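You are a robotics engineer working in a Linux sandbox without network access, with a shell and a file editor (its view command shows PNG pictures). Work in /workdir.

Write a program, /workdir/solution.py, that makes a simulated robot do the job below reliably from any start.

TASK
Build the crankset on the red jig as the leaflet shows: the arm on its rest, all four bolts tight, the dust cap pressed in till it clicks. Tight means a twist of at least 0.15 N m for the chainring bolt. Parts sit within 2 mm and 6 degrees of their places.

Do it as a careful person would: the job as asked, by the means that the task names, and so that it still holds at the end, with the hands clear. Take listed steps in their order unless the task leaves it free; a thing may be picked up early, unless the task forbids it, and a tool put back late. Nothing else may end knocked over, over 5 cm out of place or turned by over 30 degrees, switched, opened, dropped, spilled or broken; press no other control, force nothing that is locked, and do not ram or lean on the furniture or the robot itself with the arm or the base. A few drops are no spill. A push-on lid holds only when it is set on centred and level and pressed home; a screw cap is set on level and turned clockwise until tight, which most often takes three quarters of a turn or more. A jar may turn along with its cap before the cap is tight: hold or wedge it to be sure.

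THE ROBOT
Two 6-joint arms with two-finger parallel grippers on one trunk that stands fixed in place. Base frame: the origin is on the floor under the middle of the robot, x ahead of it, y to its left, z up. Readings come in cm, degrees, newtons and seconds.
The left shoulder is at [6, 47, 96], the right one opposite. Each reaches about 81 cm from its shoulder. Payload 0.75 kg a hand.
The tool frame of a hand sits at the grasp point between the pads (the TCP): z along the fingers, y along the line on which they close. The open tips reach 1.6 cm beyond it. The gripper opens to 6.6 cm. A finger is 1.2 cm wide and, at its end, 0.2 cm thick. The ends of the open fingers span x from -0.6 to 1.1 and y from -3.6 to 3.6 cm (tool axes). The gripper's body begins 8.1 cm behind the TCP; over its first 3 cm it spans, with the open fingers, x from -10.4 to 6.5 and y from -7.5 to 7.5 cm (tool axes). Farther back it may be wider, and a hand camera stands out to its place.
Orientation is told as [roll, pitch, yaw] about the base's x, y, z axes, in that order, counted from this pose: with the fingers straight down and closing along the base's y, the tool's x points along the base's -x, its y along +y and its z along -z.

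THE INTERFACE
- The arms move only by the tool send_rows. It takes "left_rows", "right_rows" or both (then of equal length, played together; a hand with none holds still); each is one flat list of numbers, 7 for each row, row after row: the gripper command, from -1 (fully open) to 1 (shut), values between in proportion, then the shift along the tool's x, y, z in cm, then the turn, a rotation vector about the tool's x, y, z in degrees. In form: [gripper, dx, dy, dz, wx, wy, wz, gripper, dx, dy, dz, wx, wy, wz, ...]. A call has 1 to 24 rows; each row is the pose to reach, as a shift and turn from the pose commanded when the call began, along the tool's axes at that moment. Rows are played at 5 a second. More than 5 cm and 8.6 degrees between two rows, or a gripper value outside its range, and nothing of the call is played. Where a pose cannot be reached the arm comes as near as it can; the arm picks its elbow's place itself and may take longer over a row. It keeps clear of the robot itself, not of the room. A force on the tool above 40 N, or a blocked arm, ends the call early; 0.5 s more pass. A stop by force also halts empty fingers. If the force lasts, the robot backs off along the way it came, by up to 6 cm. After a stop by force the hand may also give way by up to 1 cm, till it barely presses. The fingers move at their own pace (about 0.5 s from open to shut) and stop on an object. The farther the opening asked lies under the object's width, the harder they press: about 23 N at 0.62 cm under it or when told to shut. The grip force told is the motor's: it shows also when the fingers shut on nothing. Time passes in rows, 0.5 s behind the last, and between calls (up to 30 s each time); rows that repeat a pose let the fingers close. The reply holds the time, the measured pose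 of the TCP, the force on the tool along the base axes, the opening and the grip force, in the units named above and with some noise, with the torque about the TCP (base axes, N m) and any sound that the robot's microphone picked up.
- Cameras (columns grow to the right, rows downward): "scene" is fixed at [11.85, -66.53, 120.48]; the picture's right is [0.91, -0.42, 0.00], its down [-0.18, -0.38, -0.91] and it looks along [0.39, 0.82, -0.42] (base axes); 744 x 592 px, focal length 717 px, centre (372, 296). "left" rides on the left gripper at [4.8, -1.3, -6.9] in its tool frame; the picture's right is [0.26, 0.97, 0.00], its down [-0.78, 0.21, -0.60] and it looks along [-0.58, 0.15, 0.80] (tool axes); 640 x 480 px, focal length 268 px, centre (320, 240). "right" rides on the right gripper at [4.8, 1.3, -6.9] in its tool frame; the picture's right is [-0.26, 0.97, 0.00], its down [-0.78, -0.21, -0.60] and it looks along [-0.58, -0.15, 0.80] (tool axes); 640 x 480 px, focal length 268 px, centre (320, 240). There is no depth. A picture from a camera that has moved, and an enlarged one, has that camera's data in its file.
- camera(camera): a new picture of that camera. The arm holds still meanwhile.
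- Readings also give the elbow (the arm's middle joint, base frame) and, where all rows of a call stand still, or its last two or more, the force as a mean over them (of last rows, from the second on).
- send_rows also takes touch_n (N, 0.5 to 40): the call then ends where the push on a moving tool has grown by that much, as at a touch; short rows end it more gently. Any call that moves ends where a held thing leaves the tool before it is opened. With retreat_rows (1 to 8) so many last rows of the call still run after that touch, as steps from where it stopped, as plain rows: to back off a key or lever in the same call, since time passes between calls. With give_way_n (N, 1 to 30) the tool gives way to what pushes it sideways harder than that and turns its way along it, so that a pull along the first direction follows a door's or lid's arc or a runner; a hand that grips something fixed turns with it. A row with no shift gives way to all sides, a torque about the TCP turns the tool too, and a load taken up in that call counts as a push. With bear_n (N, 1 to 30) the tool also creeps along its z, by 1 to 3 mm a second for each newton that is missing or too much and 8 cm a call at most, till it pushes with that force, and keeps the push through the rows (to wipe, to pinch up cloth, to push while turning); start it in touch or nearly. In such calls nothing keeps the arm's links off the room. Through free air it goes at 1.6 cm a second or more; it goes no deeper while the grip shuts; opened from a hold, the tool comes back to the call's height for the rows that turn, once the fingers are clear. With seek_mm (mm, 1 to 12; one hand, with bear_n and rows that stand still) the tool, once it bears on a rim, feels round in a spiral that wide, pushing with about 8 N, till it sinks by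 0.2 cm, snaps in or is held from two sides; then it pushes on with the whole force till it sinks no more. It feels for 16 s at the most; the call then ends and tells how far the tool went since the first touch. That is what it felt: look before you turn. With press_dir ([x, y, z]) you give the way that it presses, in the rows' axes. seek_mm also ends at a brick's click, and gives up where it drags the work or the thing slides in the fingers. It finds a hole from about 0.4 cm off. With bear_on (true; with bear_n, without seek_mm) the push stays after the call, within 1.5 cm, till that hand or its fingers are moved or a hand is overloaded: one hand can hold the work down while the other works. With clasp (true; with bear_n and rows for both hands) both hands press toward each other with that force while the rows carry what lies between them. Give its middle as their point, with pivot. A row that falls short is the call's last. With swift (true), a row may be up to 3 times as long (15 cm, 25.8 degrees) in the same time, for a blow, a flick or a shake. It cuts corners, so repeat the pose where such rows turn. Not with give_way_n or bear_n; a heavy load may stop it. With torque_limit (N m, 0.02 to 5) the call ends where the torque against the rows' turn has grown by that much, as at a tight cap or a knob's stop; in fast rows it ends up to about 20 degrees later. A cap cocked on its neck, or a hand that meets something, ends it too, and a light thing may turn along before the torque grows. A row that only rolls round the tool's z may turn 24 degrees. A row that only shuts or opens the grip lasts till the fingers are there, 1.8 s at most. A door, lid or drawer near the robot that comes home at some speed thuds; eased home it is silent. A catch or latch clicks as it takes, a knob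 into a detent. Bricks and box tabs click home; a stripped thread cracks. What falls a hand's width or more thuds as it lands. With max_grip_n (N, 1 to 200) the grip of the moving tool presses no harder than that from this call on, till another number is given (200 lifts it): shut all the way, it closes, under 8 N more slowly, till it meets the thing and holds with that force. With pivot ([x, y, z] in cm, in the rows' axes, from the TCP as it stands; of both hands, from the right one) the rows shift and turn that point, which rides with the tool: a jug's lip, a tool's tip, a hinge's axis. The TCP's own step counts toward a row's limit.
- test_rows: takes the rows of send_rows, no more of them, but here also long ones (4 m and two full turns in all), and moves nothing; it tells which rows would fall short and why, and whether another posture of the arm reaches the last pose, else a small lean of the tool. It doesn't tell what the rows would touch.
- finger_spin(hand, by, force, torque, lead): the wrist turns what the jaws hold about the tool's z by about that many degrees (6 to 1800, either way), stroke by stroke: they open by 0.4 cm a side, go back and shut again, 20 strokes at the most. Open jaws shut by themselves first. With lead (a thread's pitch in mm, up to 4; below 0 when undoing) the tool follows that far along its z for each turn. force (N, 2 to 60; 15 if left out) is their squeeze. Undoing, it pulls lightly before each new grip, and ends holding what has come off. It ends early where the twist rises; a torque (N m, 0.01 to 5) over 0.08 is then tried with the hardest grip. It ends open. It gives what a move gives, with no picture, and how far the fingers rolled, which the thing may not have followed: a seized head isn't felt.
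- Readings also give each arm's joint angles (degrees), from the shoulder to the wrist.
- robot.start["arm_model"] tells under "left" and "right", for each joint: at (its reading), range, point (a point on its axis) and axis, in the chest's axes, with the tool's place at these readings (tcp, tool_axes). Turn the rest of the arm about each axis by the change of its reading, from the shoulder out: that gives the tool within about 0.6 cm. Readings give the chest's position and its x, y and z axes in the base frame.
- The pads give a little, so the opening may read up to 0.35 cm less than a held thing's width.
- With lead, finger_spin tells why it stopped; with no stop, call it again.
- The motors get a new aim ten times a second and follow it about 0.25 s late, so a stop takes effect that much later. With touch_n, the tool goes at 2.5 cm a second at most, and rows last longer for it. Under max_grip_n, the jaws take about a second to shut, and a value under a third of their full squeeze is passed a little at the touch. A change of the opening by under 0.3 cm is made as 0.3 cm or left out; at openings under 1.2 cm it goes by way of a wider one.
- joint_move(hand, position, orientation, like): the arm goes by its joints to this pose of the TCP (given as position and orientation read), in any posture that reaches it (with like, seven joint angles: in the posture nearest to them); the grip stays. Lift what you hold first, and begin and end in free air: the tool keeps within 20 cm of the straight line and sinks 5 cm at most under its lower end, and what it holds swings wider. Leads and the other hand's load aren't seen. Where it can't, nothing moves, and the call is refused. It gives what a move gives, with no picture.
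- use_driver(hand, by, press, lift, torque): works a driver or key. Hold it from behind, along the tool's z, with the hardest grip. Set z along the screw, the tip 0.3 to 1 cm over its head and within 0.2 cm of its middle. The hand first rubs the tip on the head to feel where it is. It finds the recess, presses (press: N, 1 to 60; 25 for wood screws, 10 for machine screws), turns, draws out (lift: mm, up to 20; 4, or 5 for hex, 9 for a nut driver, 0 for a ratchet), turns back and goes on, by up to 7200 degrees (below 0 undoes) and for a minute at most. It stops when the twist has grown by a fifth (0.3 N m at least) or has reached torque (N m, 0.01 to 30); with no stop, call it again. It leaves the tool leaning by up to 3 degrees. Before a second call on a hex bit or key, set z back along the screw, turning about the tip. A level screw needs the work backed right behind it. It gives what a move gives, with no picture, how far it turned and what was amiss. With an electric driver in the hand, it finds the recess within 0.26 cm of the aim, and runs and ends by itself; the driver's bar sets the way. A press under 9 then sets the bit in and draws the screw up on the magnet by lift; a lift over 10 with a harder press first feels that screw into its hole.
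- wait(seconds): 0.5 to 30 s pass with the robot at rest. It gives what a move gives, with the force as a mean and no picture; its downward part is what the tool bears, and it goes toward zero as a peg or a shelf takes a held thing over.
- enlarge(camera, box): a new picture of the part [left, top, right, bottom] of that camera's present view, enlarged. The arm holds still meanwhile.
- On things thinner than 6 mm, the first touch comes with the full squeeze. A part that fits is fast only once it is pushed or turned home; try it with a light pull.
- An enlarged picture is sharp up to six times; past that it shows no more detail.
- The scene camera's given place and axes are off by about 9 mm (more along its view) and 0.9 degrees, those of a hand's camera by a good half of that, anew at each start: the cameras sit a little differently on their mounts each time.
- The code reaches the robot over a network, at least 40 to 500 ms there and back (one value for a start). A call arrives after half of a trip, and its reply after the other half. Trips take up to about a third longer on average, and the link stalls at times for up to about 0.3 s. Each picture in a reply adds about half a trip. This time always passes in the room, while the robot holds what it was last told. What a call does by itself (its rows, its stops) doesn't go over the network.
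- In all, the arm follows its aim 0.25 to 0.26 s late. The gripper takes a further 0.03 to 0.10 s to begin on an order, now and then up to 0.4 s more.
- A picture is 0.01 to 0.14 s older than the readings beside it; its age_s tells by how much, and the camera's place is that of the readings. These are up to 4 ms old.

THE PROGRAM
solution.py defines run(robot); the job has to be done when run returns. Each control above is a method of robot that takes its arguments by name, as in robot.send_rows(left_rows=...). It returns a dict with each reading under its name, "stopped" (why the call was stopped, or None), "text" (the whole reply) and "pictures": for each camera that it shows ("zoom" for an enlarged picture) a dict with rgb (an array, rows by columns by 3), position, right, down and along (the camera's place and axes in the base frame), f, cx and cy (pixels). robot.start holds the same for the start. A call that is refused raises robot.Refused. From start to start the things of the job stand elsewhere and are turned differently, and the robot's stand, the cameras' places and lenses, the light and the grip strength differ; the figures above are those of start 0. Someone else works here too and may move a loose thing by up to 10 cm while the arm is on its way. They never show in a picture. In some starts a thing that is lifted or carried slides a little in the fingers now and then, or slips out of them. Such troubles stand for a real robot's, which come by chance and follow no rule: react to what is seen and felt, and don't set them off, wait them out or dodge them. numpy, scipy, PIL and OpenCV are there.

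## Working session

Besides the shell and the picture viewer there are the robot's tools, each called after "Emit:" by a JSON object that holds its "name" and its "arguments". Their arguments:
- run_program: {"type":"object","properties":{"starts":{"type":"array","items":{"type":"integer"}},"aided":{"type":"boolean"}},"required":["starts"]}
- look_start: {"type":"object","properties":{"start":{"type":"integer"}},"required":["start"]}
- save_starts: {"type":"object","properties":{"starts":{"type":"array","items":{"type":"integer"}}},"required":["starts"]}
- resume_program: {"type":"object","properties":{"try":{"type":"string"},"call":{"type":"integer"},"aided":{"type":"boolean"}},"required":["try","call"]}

Start 0 reads:
time: 0.0
left_position: [31.29, 16.44, 108.13]
left_orientation: [0.7, 0.6, -0.1]
left_contact_force: [0.6, -0.7, 0.6]
left_ft_torque: [0.04, 0.0, 0.02]
left_width: 6.6
left_grip_force: 0.1
left_joint angles: [50.4, 8.2, 0.0, 75.5, 0.0, 97.2, 50.2]
left_elbow: [12.53, 39.2, 124.81]
right_position: [32.74, -13.09, 105.21]
right_orientation: [-0.7, 0.5, 0.3]
right_contact_force: [0.1, 0.2, 0.5]
right_ft_torque: [-0.03, -0.03, 0.02]
right_width: 6.6
right_grip_force: 0.1
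right_joint angles: [51.7, 15.1, 0.0, 71.6, 0.0, 94.3, 51.4]
right_elbow: [14.4, -36.39, 123.41]
chest position: [-0.01, -0.01, 96.01]
chest axes: [[1.0, 0.0004, 0.0], [-0.0004, 1.0, 0.0], [0.0, 0.0, 1.0]]
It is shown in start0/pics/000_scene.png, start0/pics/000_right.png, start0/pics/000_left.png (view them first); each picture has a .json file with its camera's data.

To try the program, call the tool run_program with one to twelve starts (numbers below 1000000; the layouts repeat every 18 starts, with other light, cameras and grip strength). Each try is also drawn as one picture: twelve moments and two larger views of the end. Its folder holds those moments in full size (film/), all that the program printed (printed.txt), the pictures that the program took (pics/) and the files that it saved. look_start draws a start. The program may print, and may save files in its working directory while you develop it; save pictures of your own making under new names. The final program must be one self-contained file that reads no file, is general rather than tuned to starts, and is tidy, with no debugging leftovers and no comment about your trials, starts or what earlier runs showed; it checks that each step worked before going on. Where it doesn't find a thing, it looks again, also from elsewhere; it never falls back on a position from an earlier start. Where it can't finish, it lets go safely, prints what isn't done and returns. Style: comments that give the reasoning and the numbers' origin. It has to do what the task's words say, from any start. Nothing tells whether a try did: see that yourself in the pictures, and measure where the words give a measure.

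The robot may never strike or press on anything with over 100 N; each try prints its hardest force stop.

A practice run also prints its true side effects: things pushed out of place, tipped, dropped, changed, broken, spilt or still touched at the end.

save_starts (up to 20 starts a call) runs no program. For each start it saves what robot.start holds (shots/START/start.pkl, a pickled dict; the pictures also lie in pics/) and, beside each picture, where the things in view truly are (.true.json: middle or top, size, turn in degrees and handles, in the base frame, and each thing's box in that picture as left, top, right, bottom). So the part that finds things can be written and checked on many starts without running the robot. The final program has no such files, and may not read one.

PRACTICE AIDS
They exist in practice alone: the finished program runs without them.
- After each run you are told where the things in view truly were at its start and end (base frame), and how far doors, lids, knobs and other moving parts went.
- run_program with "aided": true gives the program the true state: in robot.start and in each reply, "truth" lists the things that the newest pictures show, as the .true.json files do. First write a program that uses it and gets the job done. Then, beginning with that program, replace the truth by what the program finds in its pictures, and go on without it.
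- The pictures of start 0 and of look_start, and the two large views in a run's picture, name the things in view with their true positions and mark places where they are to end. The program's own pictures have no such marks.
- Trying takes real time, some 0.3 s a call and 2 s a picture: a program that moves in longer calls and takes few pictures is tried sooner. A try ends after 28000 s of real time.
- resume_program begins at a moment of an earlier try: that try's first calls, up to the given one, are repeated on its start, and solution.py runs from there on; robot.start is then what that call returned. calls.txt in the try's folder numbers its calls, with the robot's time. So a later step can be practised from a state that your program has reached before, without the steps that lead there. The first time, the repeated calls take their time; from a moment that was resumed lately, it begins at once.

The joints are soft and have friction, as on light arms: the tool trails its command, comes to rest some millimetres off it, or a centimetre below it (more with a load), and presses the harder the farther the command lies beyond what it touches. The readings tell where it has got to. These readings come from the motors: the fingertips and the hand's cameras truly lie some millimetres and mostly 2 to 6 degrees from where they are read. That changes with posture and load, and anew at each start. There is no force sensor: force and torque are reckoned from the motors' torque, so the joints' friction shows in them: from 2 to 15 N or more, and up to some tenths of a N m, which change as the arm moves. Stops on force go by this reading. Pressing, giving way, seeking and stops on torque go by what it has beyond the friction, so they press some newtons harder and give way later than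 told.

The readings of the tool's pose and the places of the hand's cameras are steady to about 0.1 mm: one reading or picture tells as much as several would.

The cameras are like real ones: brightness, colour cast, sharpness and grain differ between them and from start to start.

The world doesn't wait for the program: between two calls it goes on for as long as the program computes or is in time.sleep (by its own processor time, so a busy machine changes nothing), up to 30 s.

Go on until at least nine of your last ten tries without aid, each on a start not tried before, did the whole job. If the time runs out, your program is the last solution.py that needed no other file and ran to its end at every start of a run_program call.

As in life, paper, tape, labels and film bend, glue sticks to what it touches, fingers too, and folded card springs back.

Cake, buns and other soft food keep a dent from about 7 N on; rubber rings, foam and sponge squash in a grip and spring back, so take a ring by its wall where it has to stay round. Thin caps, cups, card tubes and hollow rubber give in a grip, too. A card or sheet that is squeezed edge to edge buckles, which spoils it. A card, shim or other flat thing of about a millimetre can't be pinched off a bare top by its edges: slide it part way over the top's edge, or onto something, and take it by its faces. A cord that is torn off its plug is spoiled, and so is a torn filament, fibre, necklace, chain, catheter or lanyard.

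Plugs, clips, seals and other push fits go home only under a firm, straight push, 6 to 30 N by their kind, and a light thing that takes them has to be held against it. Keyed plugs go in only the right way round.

```bash
cd /workdir; ls -laR . | head -50; nproc; free -g; python3 -c "import cv2, numpy, scipy; print(cv2.__version__, numpy.__version__, scipy.__version__)"; for f in start0/pics/*.json; do echo $f; cat $f; echo; done
```

```text
.:
total 16
drwxr-xr-x  4 agent agent 4096 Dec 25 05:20 .
drwxr-xr-x 22 root  root  4096 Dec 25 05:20 ..
drwxr-xr-x  2 agent agent 4096 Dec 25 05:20 pics
drwxr-xr-x  3 agent agent 4096 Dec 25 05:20 start0

./pics:
total 8
drwxr-xr-x 2 agent agent 4096 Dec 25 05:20 .
drwxr-xr-x 4 agent agent 4096 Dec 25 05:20 ..

./start0:
total 12
drwxr-xr-x 3 agent agent 4096 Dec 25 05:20 .
drwxr-xr-x 4 agent agent 4096 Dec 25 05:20 ..
drwxr-xr-x 2 agent agent 4096 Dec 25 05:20 pics

./start0/pics:
total 1628
drwxr-xr-x 2 agent agent   4096 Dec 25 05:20 .
drwxr-xr-x 3 agent agent   4096 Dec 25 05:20 ..
-rw-r--r-- 1 agent agent    195 Jan  1  1970 000_left.json
-rw-r--r-- 1 agent agent 459029 Jan  1  1970 000_left.png
-rw-r--r-- 1 agent agent    198 Jan  1  1970 000_right.json
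-rw-r--r-- 1 agent agent 492185 Jan  1  1970 000_right.png
-rw-r--r-- 1 agent agent    197 Jan  1  1970 000_scene.json
-rw-r--r-- 1 agent agent 687032 Jan  1  1970 000_scene.png
2
               total        used        free      shared  buff/cache   available
Mem:               3           0           3           0           0           3
Swap:              0           0           0
4.12.0 2.3.5 1.16.1
start0/pics/000_left.json
{"position": [26.63, 15.07, 115.03], "right": [-0.2529, 0.9674, 0.0145], "down": [0.7818, 0.1954, 0.592], "along": [0.5699, 0.1611, -0.8058], "f": 267.7, "cx": 320.0, "cy": 240.0, "age_s": 0.026}
start0/pics/000_right.json
{"position": [28.01, -11.8, 112.25], "right": [0.2527, 0.9674, -0.0145], "down": [0.7815, -0.1954, 0.5924], "along": [0.5703, -0.1611, -0.8054], "f": 267.7, "cx": 320.0, "cy": 240.0, "age_s": 0.044}
start0/pics/000_scene.json
{"position": [11.85, -66.53, 120.48], "right": [0.9054, -0.4245, 0.0], "down": [-0.1762, -0.3759, -0.9097], "along": [0.3862, 0.8237, -0.4152], "f": 717.2, "cx": 372.0, "cy": 296.0, "age_s": 0.099}
```

View /workdir/start0/pics/000_scene.png

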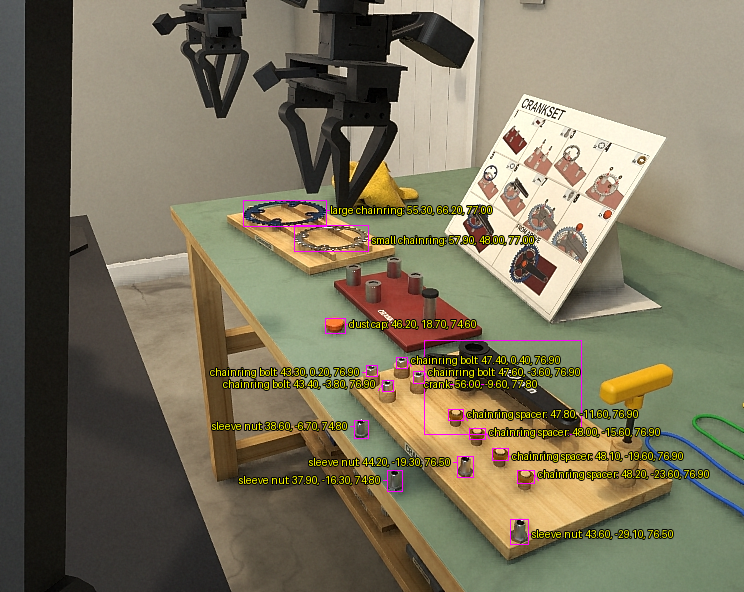

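View /workdir/start0/pics/000_right.png

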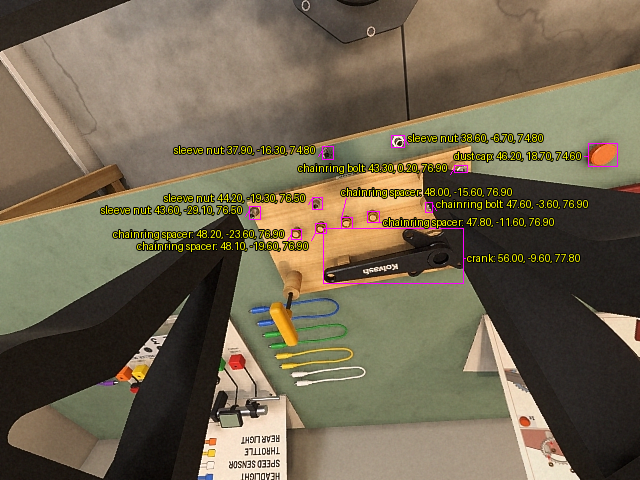

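View /workdir/start0/pics/000_left.png

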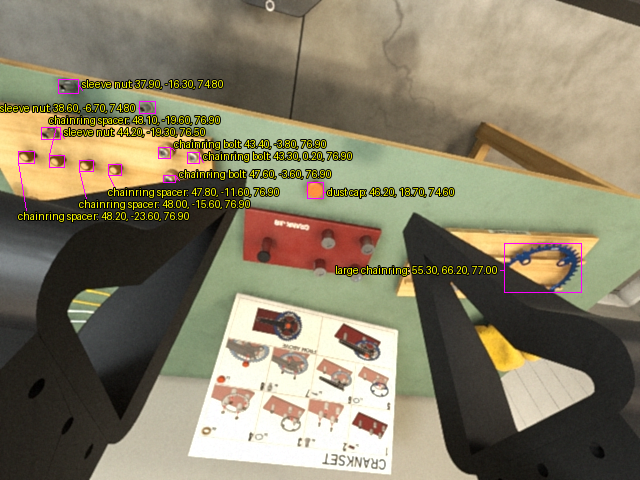

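Emit:
{"name": "save_starts", "arguments": {"starts": [0,1,2,3,4,5,6,7,8,9,10,11,12,13,14,15,16,17]}}

```text
shots/0: start.pkl, pics/000_scene.true.json, pics/000_right.true.json, pics/000_left.true.json
shots/1: start.pkl, pics/000_scene.true.json, pics/000_right.true.json, pics/000_left.true.json
shots/2: start.pkl, pics/000_scene.true.json, pics/000_right.true.json, pics/000_left.true.json
shots/3: start.pkl, pics/000_scene.true.json, pics/000_right.true.json, pics/000_left.true.json
shots/4: start.pkl, pics/000_scene.true.json, pics/000_right.true.json, pics/000_left.true.json
shots/5: start.pkl, pics/000_scene.true.json, pics/000_right.true.json, pics/000_left.true.json
shots/6: start.pkl, pics/000_scene.true.json, pics/000_right.true.json, pics/000_left.true.json
shots/7: start.pkl, pics/000_scene.true.json, pics/000_right.true.json, pics/000_left.true.json
shots/8: start.pkl, pics/000_scene.true.json, pics/000_right.true.json, pics/000_left.true.json
shots/9: start.pkl, pics/000_scene.true.json, pics/000_right.true.json, pics/000_left.true.json
shots/10: start.pkl, pics/000_scene.true.json, pics/000_right.true.json, pics/000_left.true.json
shots/11: start.pkl, pics/000_scene.true.json, pics/000_right.true.json, pics/000_left.true.json
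shots/12: start.pkl, pics/000_scene.true.json, pics/000_right.true.json, pics/000_left.true.json
shots/13: start.pkl, pics/000_scene.true.json, pics/000_right.true.json, pics/000_left.true.json
shots/14: start.pkl, pics/000_scene.true.json, pics/000_right.true.json, pics/000_left.true.json
shots/15: start.pkl, pics/000_scene.true.json, pics/000_right.true.json, pics/000_left.true.json
shots/16: start.pkl, pics/000_scene.true.json, pics/000_right.true.json, pics/000_left.true.json
shots/17: start.pkl, pics/000_scene.true.json, pics/000_right.true.json, pics/000_left.true.json
```

```bash
cd /workdir; cat > solution.py <<'EOF'
import numpy as np
from PIL import Image
def run(robot):
    print(robot.start.keys())
    print(robot.start['text'])
    print(robot.start['arm_model'])
    r=robot.enlarge(camera='scene', box=[440,90,680,330])
    print(r['text'])
    for b in ([490,90,590,190],[570,110,670,210],[460,150,560,250],[540,170,640,270],[450,200,550,300],[490,230,590,330],[320,240,490,360],[340,330,520,460],[420,330,600,450],[580,350,690,500],[220,190,400,280],[340,410,560,560]):
        r=robot.enlarge(camera='scene', box=b)
    r=robot.enlarge(camera='left', box=[180,280,410,480])
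    r=robot.enlarge(camera='right', box=[230,130,480,350])
EOF
```

```text
(no output)
```

Emit:
{"name": "run_program", "arguments": {"starts": [0], "aided": true}}

```text
start 0: the program ran to its end; ended at 6 s after 15 calls; force stops 0; side effects: none; picture: runs/002_start0/film.png
truly, at the start (base frame, cm): small chainring middle [57.9, 48.0, 77.0], turned -82.0 degrees; large chainring middle [55.3, 66.2, 77.0], turned -82.0 degrees; crank middle [56.0, -9.6, 77.8], turned -88.0 degrees; sleeve nut middle [44.2, -19.3, 76.5], turned -52.0 degrees; chainring spacer middle [47.8, -11.6, 76.9], turned -88.0 degrees; sleeve nut middle [37.9, -16.3, 74.8], turned -145.0 degrees; chainring spacer middle [48.0, -15.6, 76.9], turned -88.0 degrees; sleeve nut middle [38.6, -6.7, 74.8], turned -4.0 degrees; chainring spacer middle [48.1, -19.6, 76.9], turned -88.0 degrees; sleeve nut middle [43.6, -29.1, 76.5], turned 33.0 degrees; chainring spacer middle [48.2, -23.6, 76.9], turned -88.0 degrees; dust cap middle [46.2, 18.7, 74.6], turned 4.0 degrees; chainring bolt middle [43.3, 0.2, 76.9], turned -88.0 degrees; chainring bolt middle [43.4, -3.8, 76.9], turned -88.0 degrees; chainring bolt middle [47.4, 0.4, 76.9], turned -88.0 degrees; chainring bolt middle [47.6, -3.6, 76.9], turned -88.0 degrees
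truly, at the end (base frame, cm): small chainring middle [57.9, 48.0, 77.0], turned -82.0 degrees; large chainring middle [55.3, 66.2, 77.0], turned -82.0 degrees; crank middle [56.0, -9.6, 77.8], turned -88.0 degrees; sleeve nut middle [44.2, -19.3, 76.5], turned -52.0 degrees; chainring spacer middle [47.8, -11.6, 76.9], turned -88.0 degrees; sleeve nut middle [37.9, -16.3, 74.8], turned -145.0 degrees; chainring spacer middle [48.0, -15.6, 76.9], turned -88.0 degrees; sleeve nut middle [38.6, -6.7, 74.8], turned -4.0 degrees; chainring spacer middle [48.1, -19.6, 76.9], turned -88.0 degrees; sleeve nut middle [43.6, -29.1, 76.5], turned 33.0 degrees; chainring spacer middle [48.2, -23.6, 76.9], turned -88.0 degrees; dust cap middle [46.2, 18.7, 74.6], turned 4.0 degrees; chainring bolt middle [43.3, 0.2, 76.9], turned -88.0 degrees; chainring bolt middle [43.4, -3.8, 76.9], turned -88.0 degrees; chainring bolt middle [47.4, 0.4, 76.9], turned -88.0 degrees; chainring bolt middle [47.6, -3.6, 76.9], turned -88.0 degrees
t_position', 'left_orientation', 'left_contact_force', 'left_ft_torque', 'left_width', 'left_grip_force', 'left_joint angles', 'left_elbow', 'right_position', 'right_orientation', 'right_contact_force', 'right_ft_torque', 'right_width', 'right_grip_force', 'right_joint angles', 'right_elbow', 'chest position', 'chest axes', 'truth', 'pictures', 'arm_model'])
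time: 0.0
left_position: [31.29, 16.44, 108.13]
left_orientation: [0.7, 0.6, -0.1]
left_contact_force: [0.6, -0.7, 0.6]
left_ft_torque: [0.04, 0.0, 0.02]
left_width: 6.6
left_grip_force: 0.1
left_joint angles: [50.4, 8.2, 0.0, 75.5, 0.0, 97.2, 50.2]
left_elbow: [12.53, 39.2, 124.81]
right_position: [32.74, -13.09, 105.21]
right_orientation: [-0.7, 0.5, 0.3]
right_contact_force: [0.1, 0.2, 0.5]
right_ft_torque: [-0.03, -0.03, 0.02]
right_width: 6.6
right_grip_force: 0.1
right_joint angles: [51.7, 15.1, 0.0, 71.6, 0.0, 94.3, 51.4]
right_elbow: [14.4, -36.39, 123.41]
chest position: [-0.01, -0.01, 96.01]
chest axes: [[1.0, 0.0004, 0.0], [-0.0004, 1.0, 0.0], [0.0, 0.0, 1.0]]
{'left': {'at': [50.39, 8.23, 0.0, 75.55, 0.03, 97.18, 50.21], 'range': [[-175.0, 175.0], [-104.0, 70.0], [0.0, 0.0], [2.0, 178.0], [-175.0, 175.0], [-105.0, 126.0], [-175.0, 175.0]], 'point': [[6.0, 47.0, -4.8], [6.0, 47.0, 0.0], [6.0, 47.0, 0.0], [12.5, 39.15, 28.84], [25.17, 23.84, 31.01], [31.51, 16.18, 32.09], [31.4, 16.31, 21.62]], 'axis': [[0.0, 0.0, -1.0], [0.7704, 0.6376, 0.0], [0.0, 0.0, 0.0], [0.7704, 0.6376, 0.0], [-0.6338, 0.7658, -0.1084], [0.7704, 0.6376, -0.0005], [0.011, -0.0125, 0.9999]], 'slides': [False, False, False, False, False, False, False], 'tcp': [31.3, 16.43, 12.12], 'tool_axes': [[-0.9999, 0.0022, 0.0103], [0.0023, 0.9999, 0.0125], [-0.0102, 0.0125, -0.9999]]}, 'right': {'at': [51.74, 15.07, 0.0, 71.57, 0.0, 94.29, 51.44], 'range': [[-175.0, 175.0], [-104.0, 70.0], [0.0, 0.0], [2.0, 178.0], [-175.0, 175.0], [-105.0, 126.0], [-175.0, 175.0]], 'point': [[6.0, -47.0, -4.81], [6.0, -47.0, 0.0], [6.0, -47.0, 0.0], [14.39, -36.36, 27.42], [26.75, -20.68, 28.59], [32.94, -12.84, 29.18], [32.83, -12.98, 18.7]], 'axis': [[0.0, 0.0, 1.0], [-0.7852, 0.6192, 0.0], [0.0, 0.0, 0.0], [-0.7852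, 0.6192, 0.0], [0.6182, 0.7838, 0.0586], [-0.7852, 0.6192, 0.0001], [-0.0101, -0.0127, -0.9999]], 'slides': [False, False, False, False, False, False, False], 'tcp': [32.74, -13.1, 9.21], 'tool_axes': [[-0.9999, -0.0043, 0.0094], [-0.0044, 0.9999, -0.0127], [-0.0093, -0.0127, -0.9999]]}}
2.47 times; it has an f, cx and cy of its own
```

```bash
cd /workdir; ls -R runs shots/0; cat runs/002_start0/calls.txt; cat shots/0/pics/000_scene.true.json; cat shots/0/pics/000_right.true.json
```

```text
runs:
002_start0

runs/002_start0:
calls.txt
film
film.png
pics
printed.txt
solution.py

runs/002_start0/film:
00_0s.png
01_0s.png
02_0s.png
03_5s.png
04_5s.png
05_5s.png
06_5s.png
07_5s.png
08_5s.png
09_6s.png
10_6s.png
11_6s.png

runs/002_start0/pics:
000_left.json
000_left.png
000_right.json
000_right.png
000_scene.json
000_scene.png
001_zoom.json
001_zoom.png
002_zoom.json
002_zoom.png
003_zoom.json
003_zoom.png
004_zoom.json
004_zoom.png
005_zoom.json
005_zoom.png
006_zoom.json
006_zoom.png
007_zoom.json
007_zoom.png
008_zoom.json
008_zoom.png
009_zoom.json
009_zoom.png
010_zoom.json
010_zoom.png
011_zoom.json
011_zoom.png
012_zoom.json
012_zoom.png
013_zoom.json
013_zoom.png
015_zoom.json
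015_zoom.png
016_zoom.json
016_zoom.png

shots/0:
pics
start.pkl

shots/0/pics:
000_left.json
000_left.png
000_left.true.json
000_right.json
000_right.png
000_right.true.json
000_scene.json
000_scene.png
000_scene.true.json
1 0.2 s enlarge
2 0.6 s enlarge
3 1.0 s enlarge
4 1.4 s enlarge
5 1.8 s enlarge
6 2.3 s enlarge
7 2.6 s enlarge
8 3.0 s enlarge
9 3.5 s enlarge
10 3.9 s enlarge
11 4.2 s enlarge
12 4.8 s enlarge
13 5.2 s enlarge
14 5.6 s enlarge
15 6.0 s enlarge
{"time_s": 0.0, "things": [{"name": "small chainring", "centre": [57.9, 48.0, 77.0], "size": [13.4, 13.4, 0.3], "yaw": -82.0, "tilt": 0, "foot_top_z": [76.9, 77.2], "box": [294, 225, 368, 251]}, {"name": "large chainring", "centre": [55.3, 66.2, 77.0], "size": [16.6, 16.6, 0.3], "yaw": -82.0, "tilt": 0, "foot_top_z": [76.9, 77.2], "box": [243, 200, 326, 226]}, {"name": "crank", "centre": [56.0, -9.6, 77.8], "size": [23.0, 9.4, 2.7], "yaw": -88.0, "tilt": 0, "foot_top_z": [76.5, 79.2], "box": [424, 340, 581, 434]}, {"name": "sleeve nut", "centre": [44.2, -19.3, 76.5], "size": [1.4, 1.6, 1.7], "yaw": -52.0, "tilt": 0, "foot_top_z": [75.7, 77.4], "box": [457, 456, 473, 477]}, {"name": "chainring spacer", "centre": [47.8, -11.6, 76.9], "size": [1.6, 1.5, 0.4], "yaw": -88.0, "tilt": 0, "foot_top_z": [76.7, 77.1], "box": [448, 409, 463, 420]}, {"name": "sleeve nut", "centre": [37.9, -16.3, 74.8], "size": [1.4, 1.6, 1.7], "yaw": -145.0, "tilt": 0, "foot_top_z": [74.0, 75.7], "box": [387, 470, 402, 491]}, {"name": "chainring spacer", "centre": [48.0, -15.6, 76.9], "size": [1.6, 1.5, 0.4], "yaw": -88.0, "tilt": 0, "foot_top_z": [76.7, 77.1], "box": [469, 428, 485, 439]}, {"name": "sleeve nut", "centre": [38.6, -6.7, 74.8], "size": [1.4, 1.6, 1.7], "yaw": -4.0, "tilt": 0, "foot_top_z": [74.0, 75.7], "box": [354, 420, 368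, 438]}, {"name": "chainring spacer", "centre": [48.1, -19.6, 76.9], "size": [1.6, 1.5, 0.4], "yaw": -88.0, "tilt": 0, "foot_top_z": [76.7, 77.1], "box": [492, 448, 508, 460]}, {"name": "sleeve nut", "centre": [43.6, -29.1, 76.5], "size": [1.4, 1.6, 1.7], "yaw": 33.0, "tilt": 0, "foot_top_z": [75.7, 77.4], "box": [510, 519, 528, 544]}, {"name": "chainring spacer", "centre": [48.2, -23.6, 76.9], "size": [1.6, 1.5, 0.4], "yaw": -88.0, "tilt": 0, "foot_top_z": [76.7, 77.1], "box": [517, 470, 534, 483]}, {"name": "dust cap", "centre": [46.2, 18.7, 74.6], "size": [2.8, 2.8, 1.3], "yaw": 4.0, "tilt": 0, "foot_top_z": [74.0, 75.3], "box": [325, 318, 345, 333]}, {"name": "chainring bolt", "centre": [43.3, 0.2, 76.9], "size": [1.3, 1.3, 1.9], "yaw": -88.0, "tilt": 0, "foot_top_z": [76.0, 77.9], "box": [366, 365, 377, 376]}, {"name": "chainring bolt", "centre": [43.4, -3.8, 76.9], "size": [1.3, 1.3, 1.9], "yaw": -88.0, "tilt": 0, "foot_top_z": [76.0, 77.9], "box": [382, 380, 393, 391]}, {"name": "chainring bolt", "centre": [47.4, 0.4, 76.9], "size": [1.3, 1.3, 1.9], "yaw": -88.0, "tilt": 0, "foot_top_z": [76.0, 77.9], "box": [396, 357, 407, 368]}, {"name": "chainring bolt", "centre": [47.6, -3.6, 76.9], "size": [1.3, 1.3, 1.9], "yaw": -88.0, "tilt": 0, "foot_top_z": [76.0, 77.9], "box": [413, 371, 424, 383]}]}{"time_s": 0.0, "things": [{"name": "small chainring", "centre": [57.9, 48.0, 77.0], "size": [13.4, 13.4, 0.3], "yaw": -82.0, "tilt": 0, "foot_top_z": [76.9, 77.2]}, {"name": "large chainring", "centre": [55.3, 66.2, 77.0], "size": [16.6, 16.6, 0.3], "yaw": -82.0, "tilt": 0, "foot_top_z": [76.9, 77.2]}, {"name": "crank", "centre": [56.0, -9.6, 77.8], "size": [23.0, 9.4, 2.7], "yaw": -88.0, "tilt": 0, "foot_top_z": [76.5, 79.2], "box": [323, 228, 463, 283]}, {"name": "sleeve nut",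 "centre": [44.2, -19.3, 76.5], "size": [1.4, 1.6, 1.7], "yaw": -52.0, "tilt": 0, "foot_top_z": [75.7, 77.4], "box": [312, 197, 322, 209]}, {"name": "chainring spacer", "centre": [47.8, -11.6, 76.9], "size": [1.6, 1.5, 0.4], "yaw": -88.0, "tilt": 0, "foot_top_z": [76.7, 77.1], "box": [367, 211, 379, 222]}, {"name": "sleeve nut", "centre": [37.9, -16.3, 74.8], "size": [1.4, 1.6, 1.7], "yaw": -145.0, "tilt": 0, "foot_top_z": [74.0, 75.7], "box": [322, 146, 333, 159]}, {"name": "chainring spacer", "centre": [48.0, -15.6, 76.9], "size": [1.6, 1.5, 0.4], "yaw": -88.0, "tilt": 0, "foot_top_z": [76.7, 77.1], "box": [341, 217, 352, 228]}, {"name": "sleeve nut", "centre": [38.6, -6.7, 74.8], "size": [1.4, 1.6, 1.7], "yaw": -4.0, "tilt": 0, "foot_top_z": [74.0, 75.7], "box": [391, 135, 404, 147]}, {"name": "chainring spacer", "centre": [48.1, -19.6, 76.9], "size": [1.6, 1.5, 0.4], "yaw": -88.0, "tilt": 0, "foot_top_z": [76.7, 77.1], "box": [315, 223, 326, 233]}, {"name": "sleeve nut", "centre": [43.6, -29.1, 76.5], "size": [1.4, 1.6, 1.7], "yaw": 33.0, "tilt": 0, "foot_top_z": [75.7, 77.4], "box": [249, 206, 260, 219]}, {"name": "chainring spacer", "centre": [48.2, -23.6, 76.9], "size": [1.6, 1.5, 0.4], "yaw": -88.0, "tilt": 0, "foot_top_z": [76.7, 77.1], "box": [291, 229, 301, 239]}, {"name": "dust cap", "centre": [46.2, 18.7, 74.6], "size": [2.8, 2.8, 1.3], "yaw": 4.0, "tilt": 0, "foot_top_z": [74.0, 75.3], "box": [588, 143, 617, 166]}, {"name": "chainring bolt", "centre": [43.3, 0.2, 76.9], "size": [1.3, 1.3, 1.9], "yaw": -88.0, "tilt": 0, "foot_top_z": [76.0, 77.9], "box": [454, 165, 467, 172]}, {"name": "chainring bolt", "centre": [43.4, -3.8, 76.9], "size": [1.3, 1.3, 1.9], "yaw": -88.0, "tilt": 0, "foot_top_z": [76.0, 77.9]}, {"name": "chainring bolt", "centre": [47.4, 0.4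, 76.9], "size": [1.3, 1.3, 1.9], "yaw": -88.0, "tilt": 0, "foot_top_z": [76.0, 77.9]}, {"name": "chainring bolt", "centre": [47.6, -3.6, 76.9], "size": [1.3, 1.3, 1.9], "yaw": -88.0, "tilt": 0, "foot_top_z": [76.0, 77.9], "box": [425, 202, 432, 212]}]}
```

View /workdir/runs/002_start0/pics/001_zoom.png

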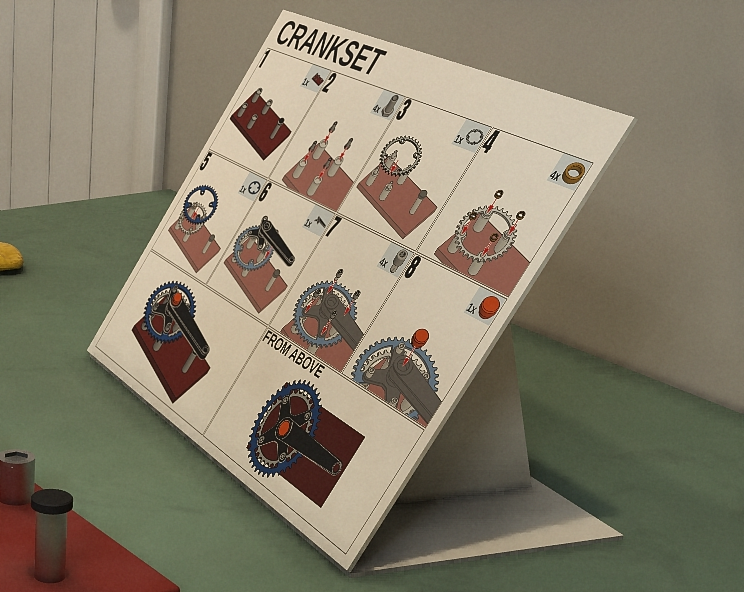

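View /workdir/runs/002_start0/pics/015_zoom.png

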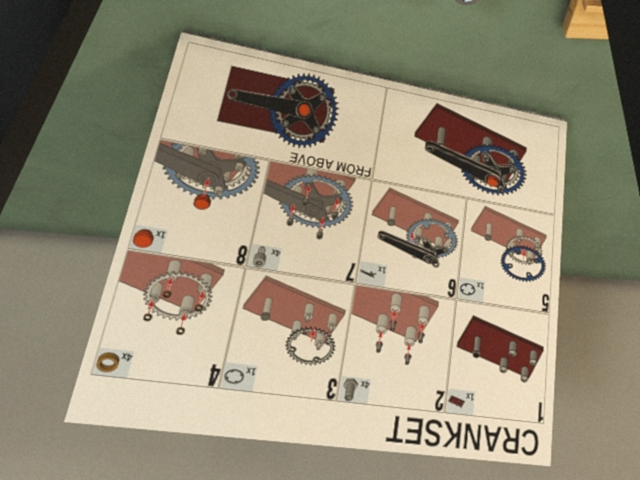

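View /workdir/runs/002_start0/pics/008_zoom.png

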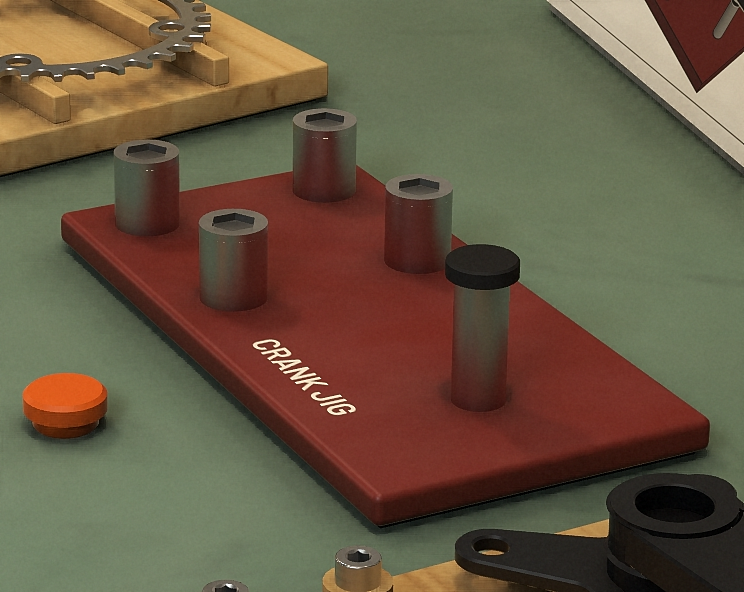

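View /workdir/runs/002_start0/pics/009_zoom.png

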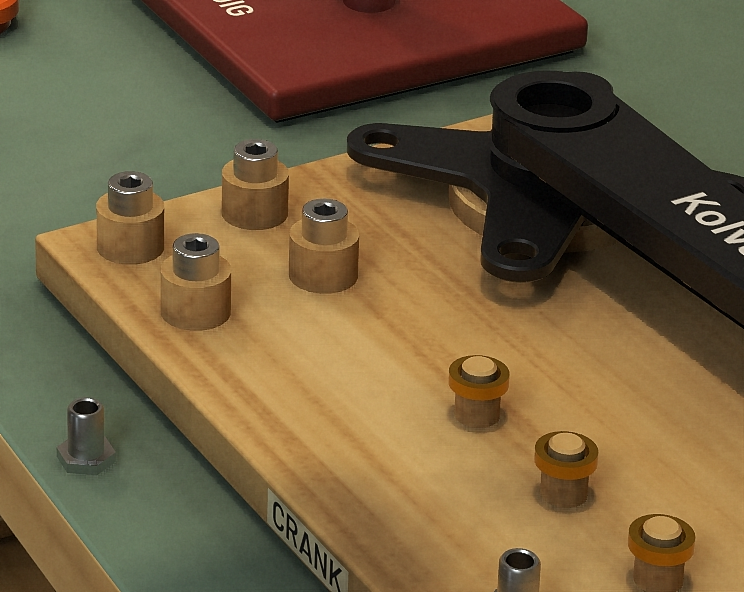

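View /workdir/runs/002_start0/pics/010_zoom.png

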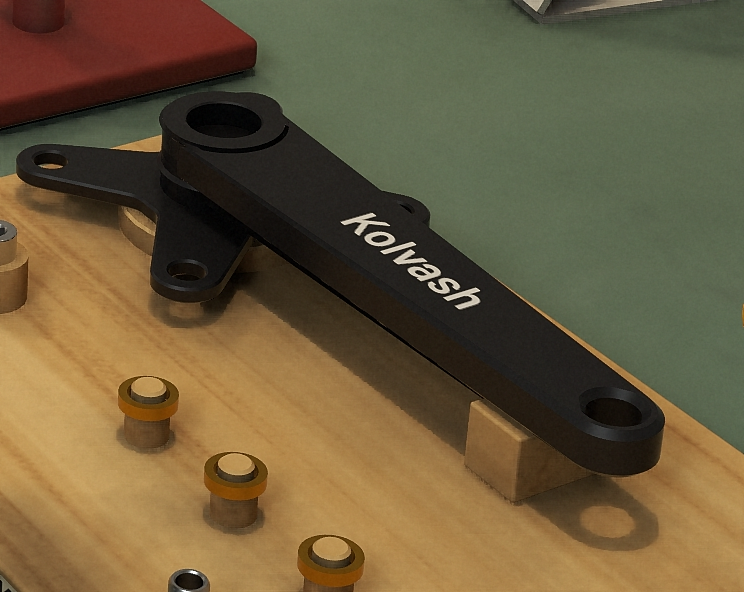

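View /workdir/runs/002_start0/pics/011_zoom.png

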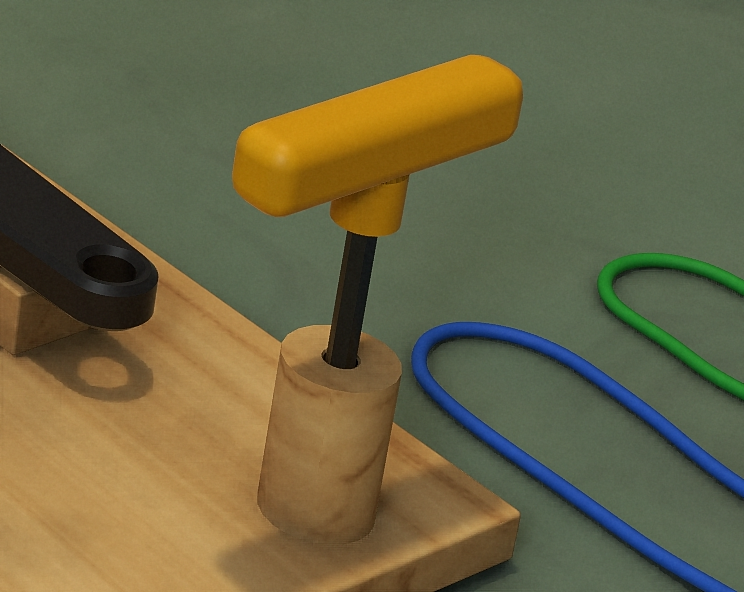

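View /workdir/runs/002_start0/pics/012_zoom.png

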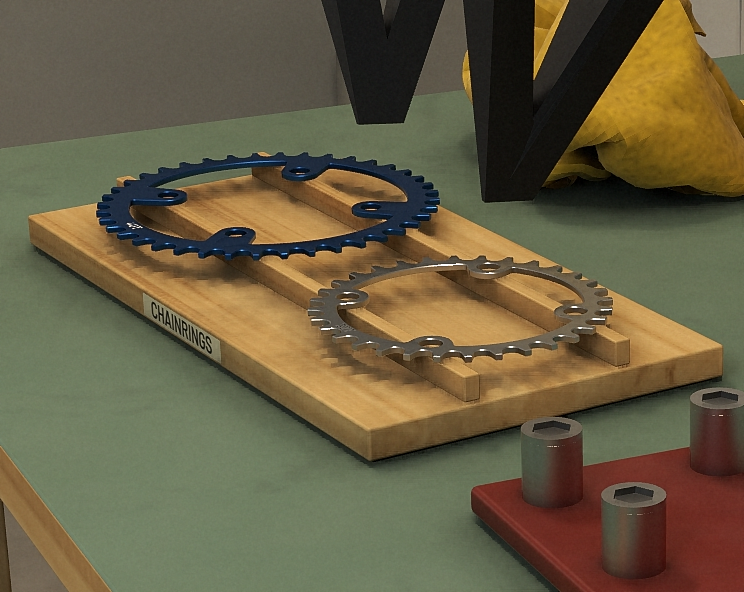

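```bash
cd /workdir; python3 -c "
from PIL import Image
import glob
ims=[Image.open(f'shots/{i}/pics/000_scene.png').resize((496,395)) for i in range(18)]
for k in range(2):
    W=Image.new('RGB',(496*3,395*3))
    for j in range(9): W.paste(ims[k*9+j],((j%3)*496,(j//3)*395))
    W.save(f'/tmp/m{k}.png')
ims=[Image.open(f'runs/002_start0/pics/00{i}_zoom.png') for i in range(2,8)]
W=Image.new('RGB',(744*2,592*3))
for j in range(6): W.paste(ims[j],((j%2)*744,(j//2)*592))
W.save('/tmp/leaf.png')
"
```

```text
(no output)
```

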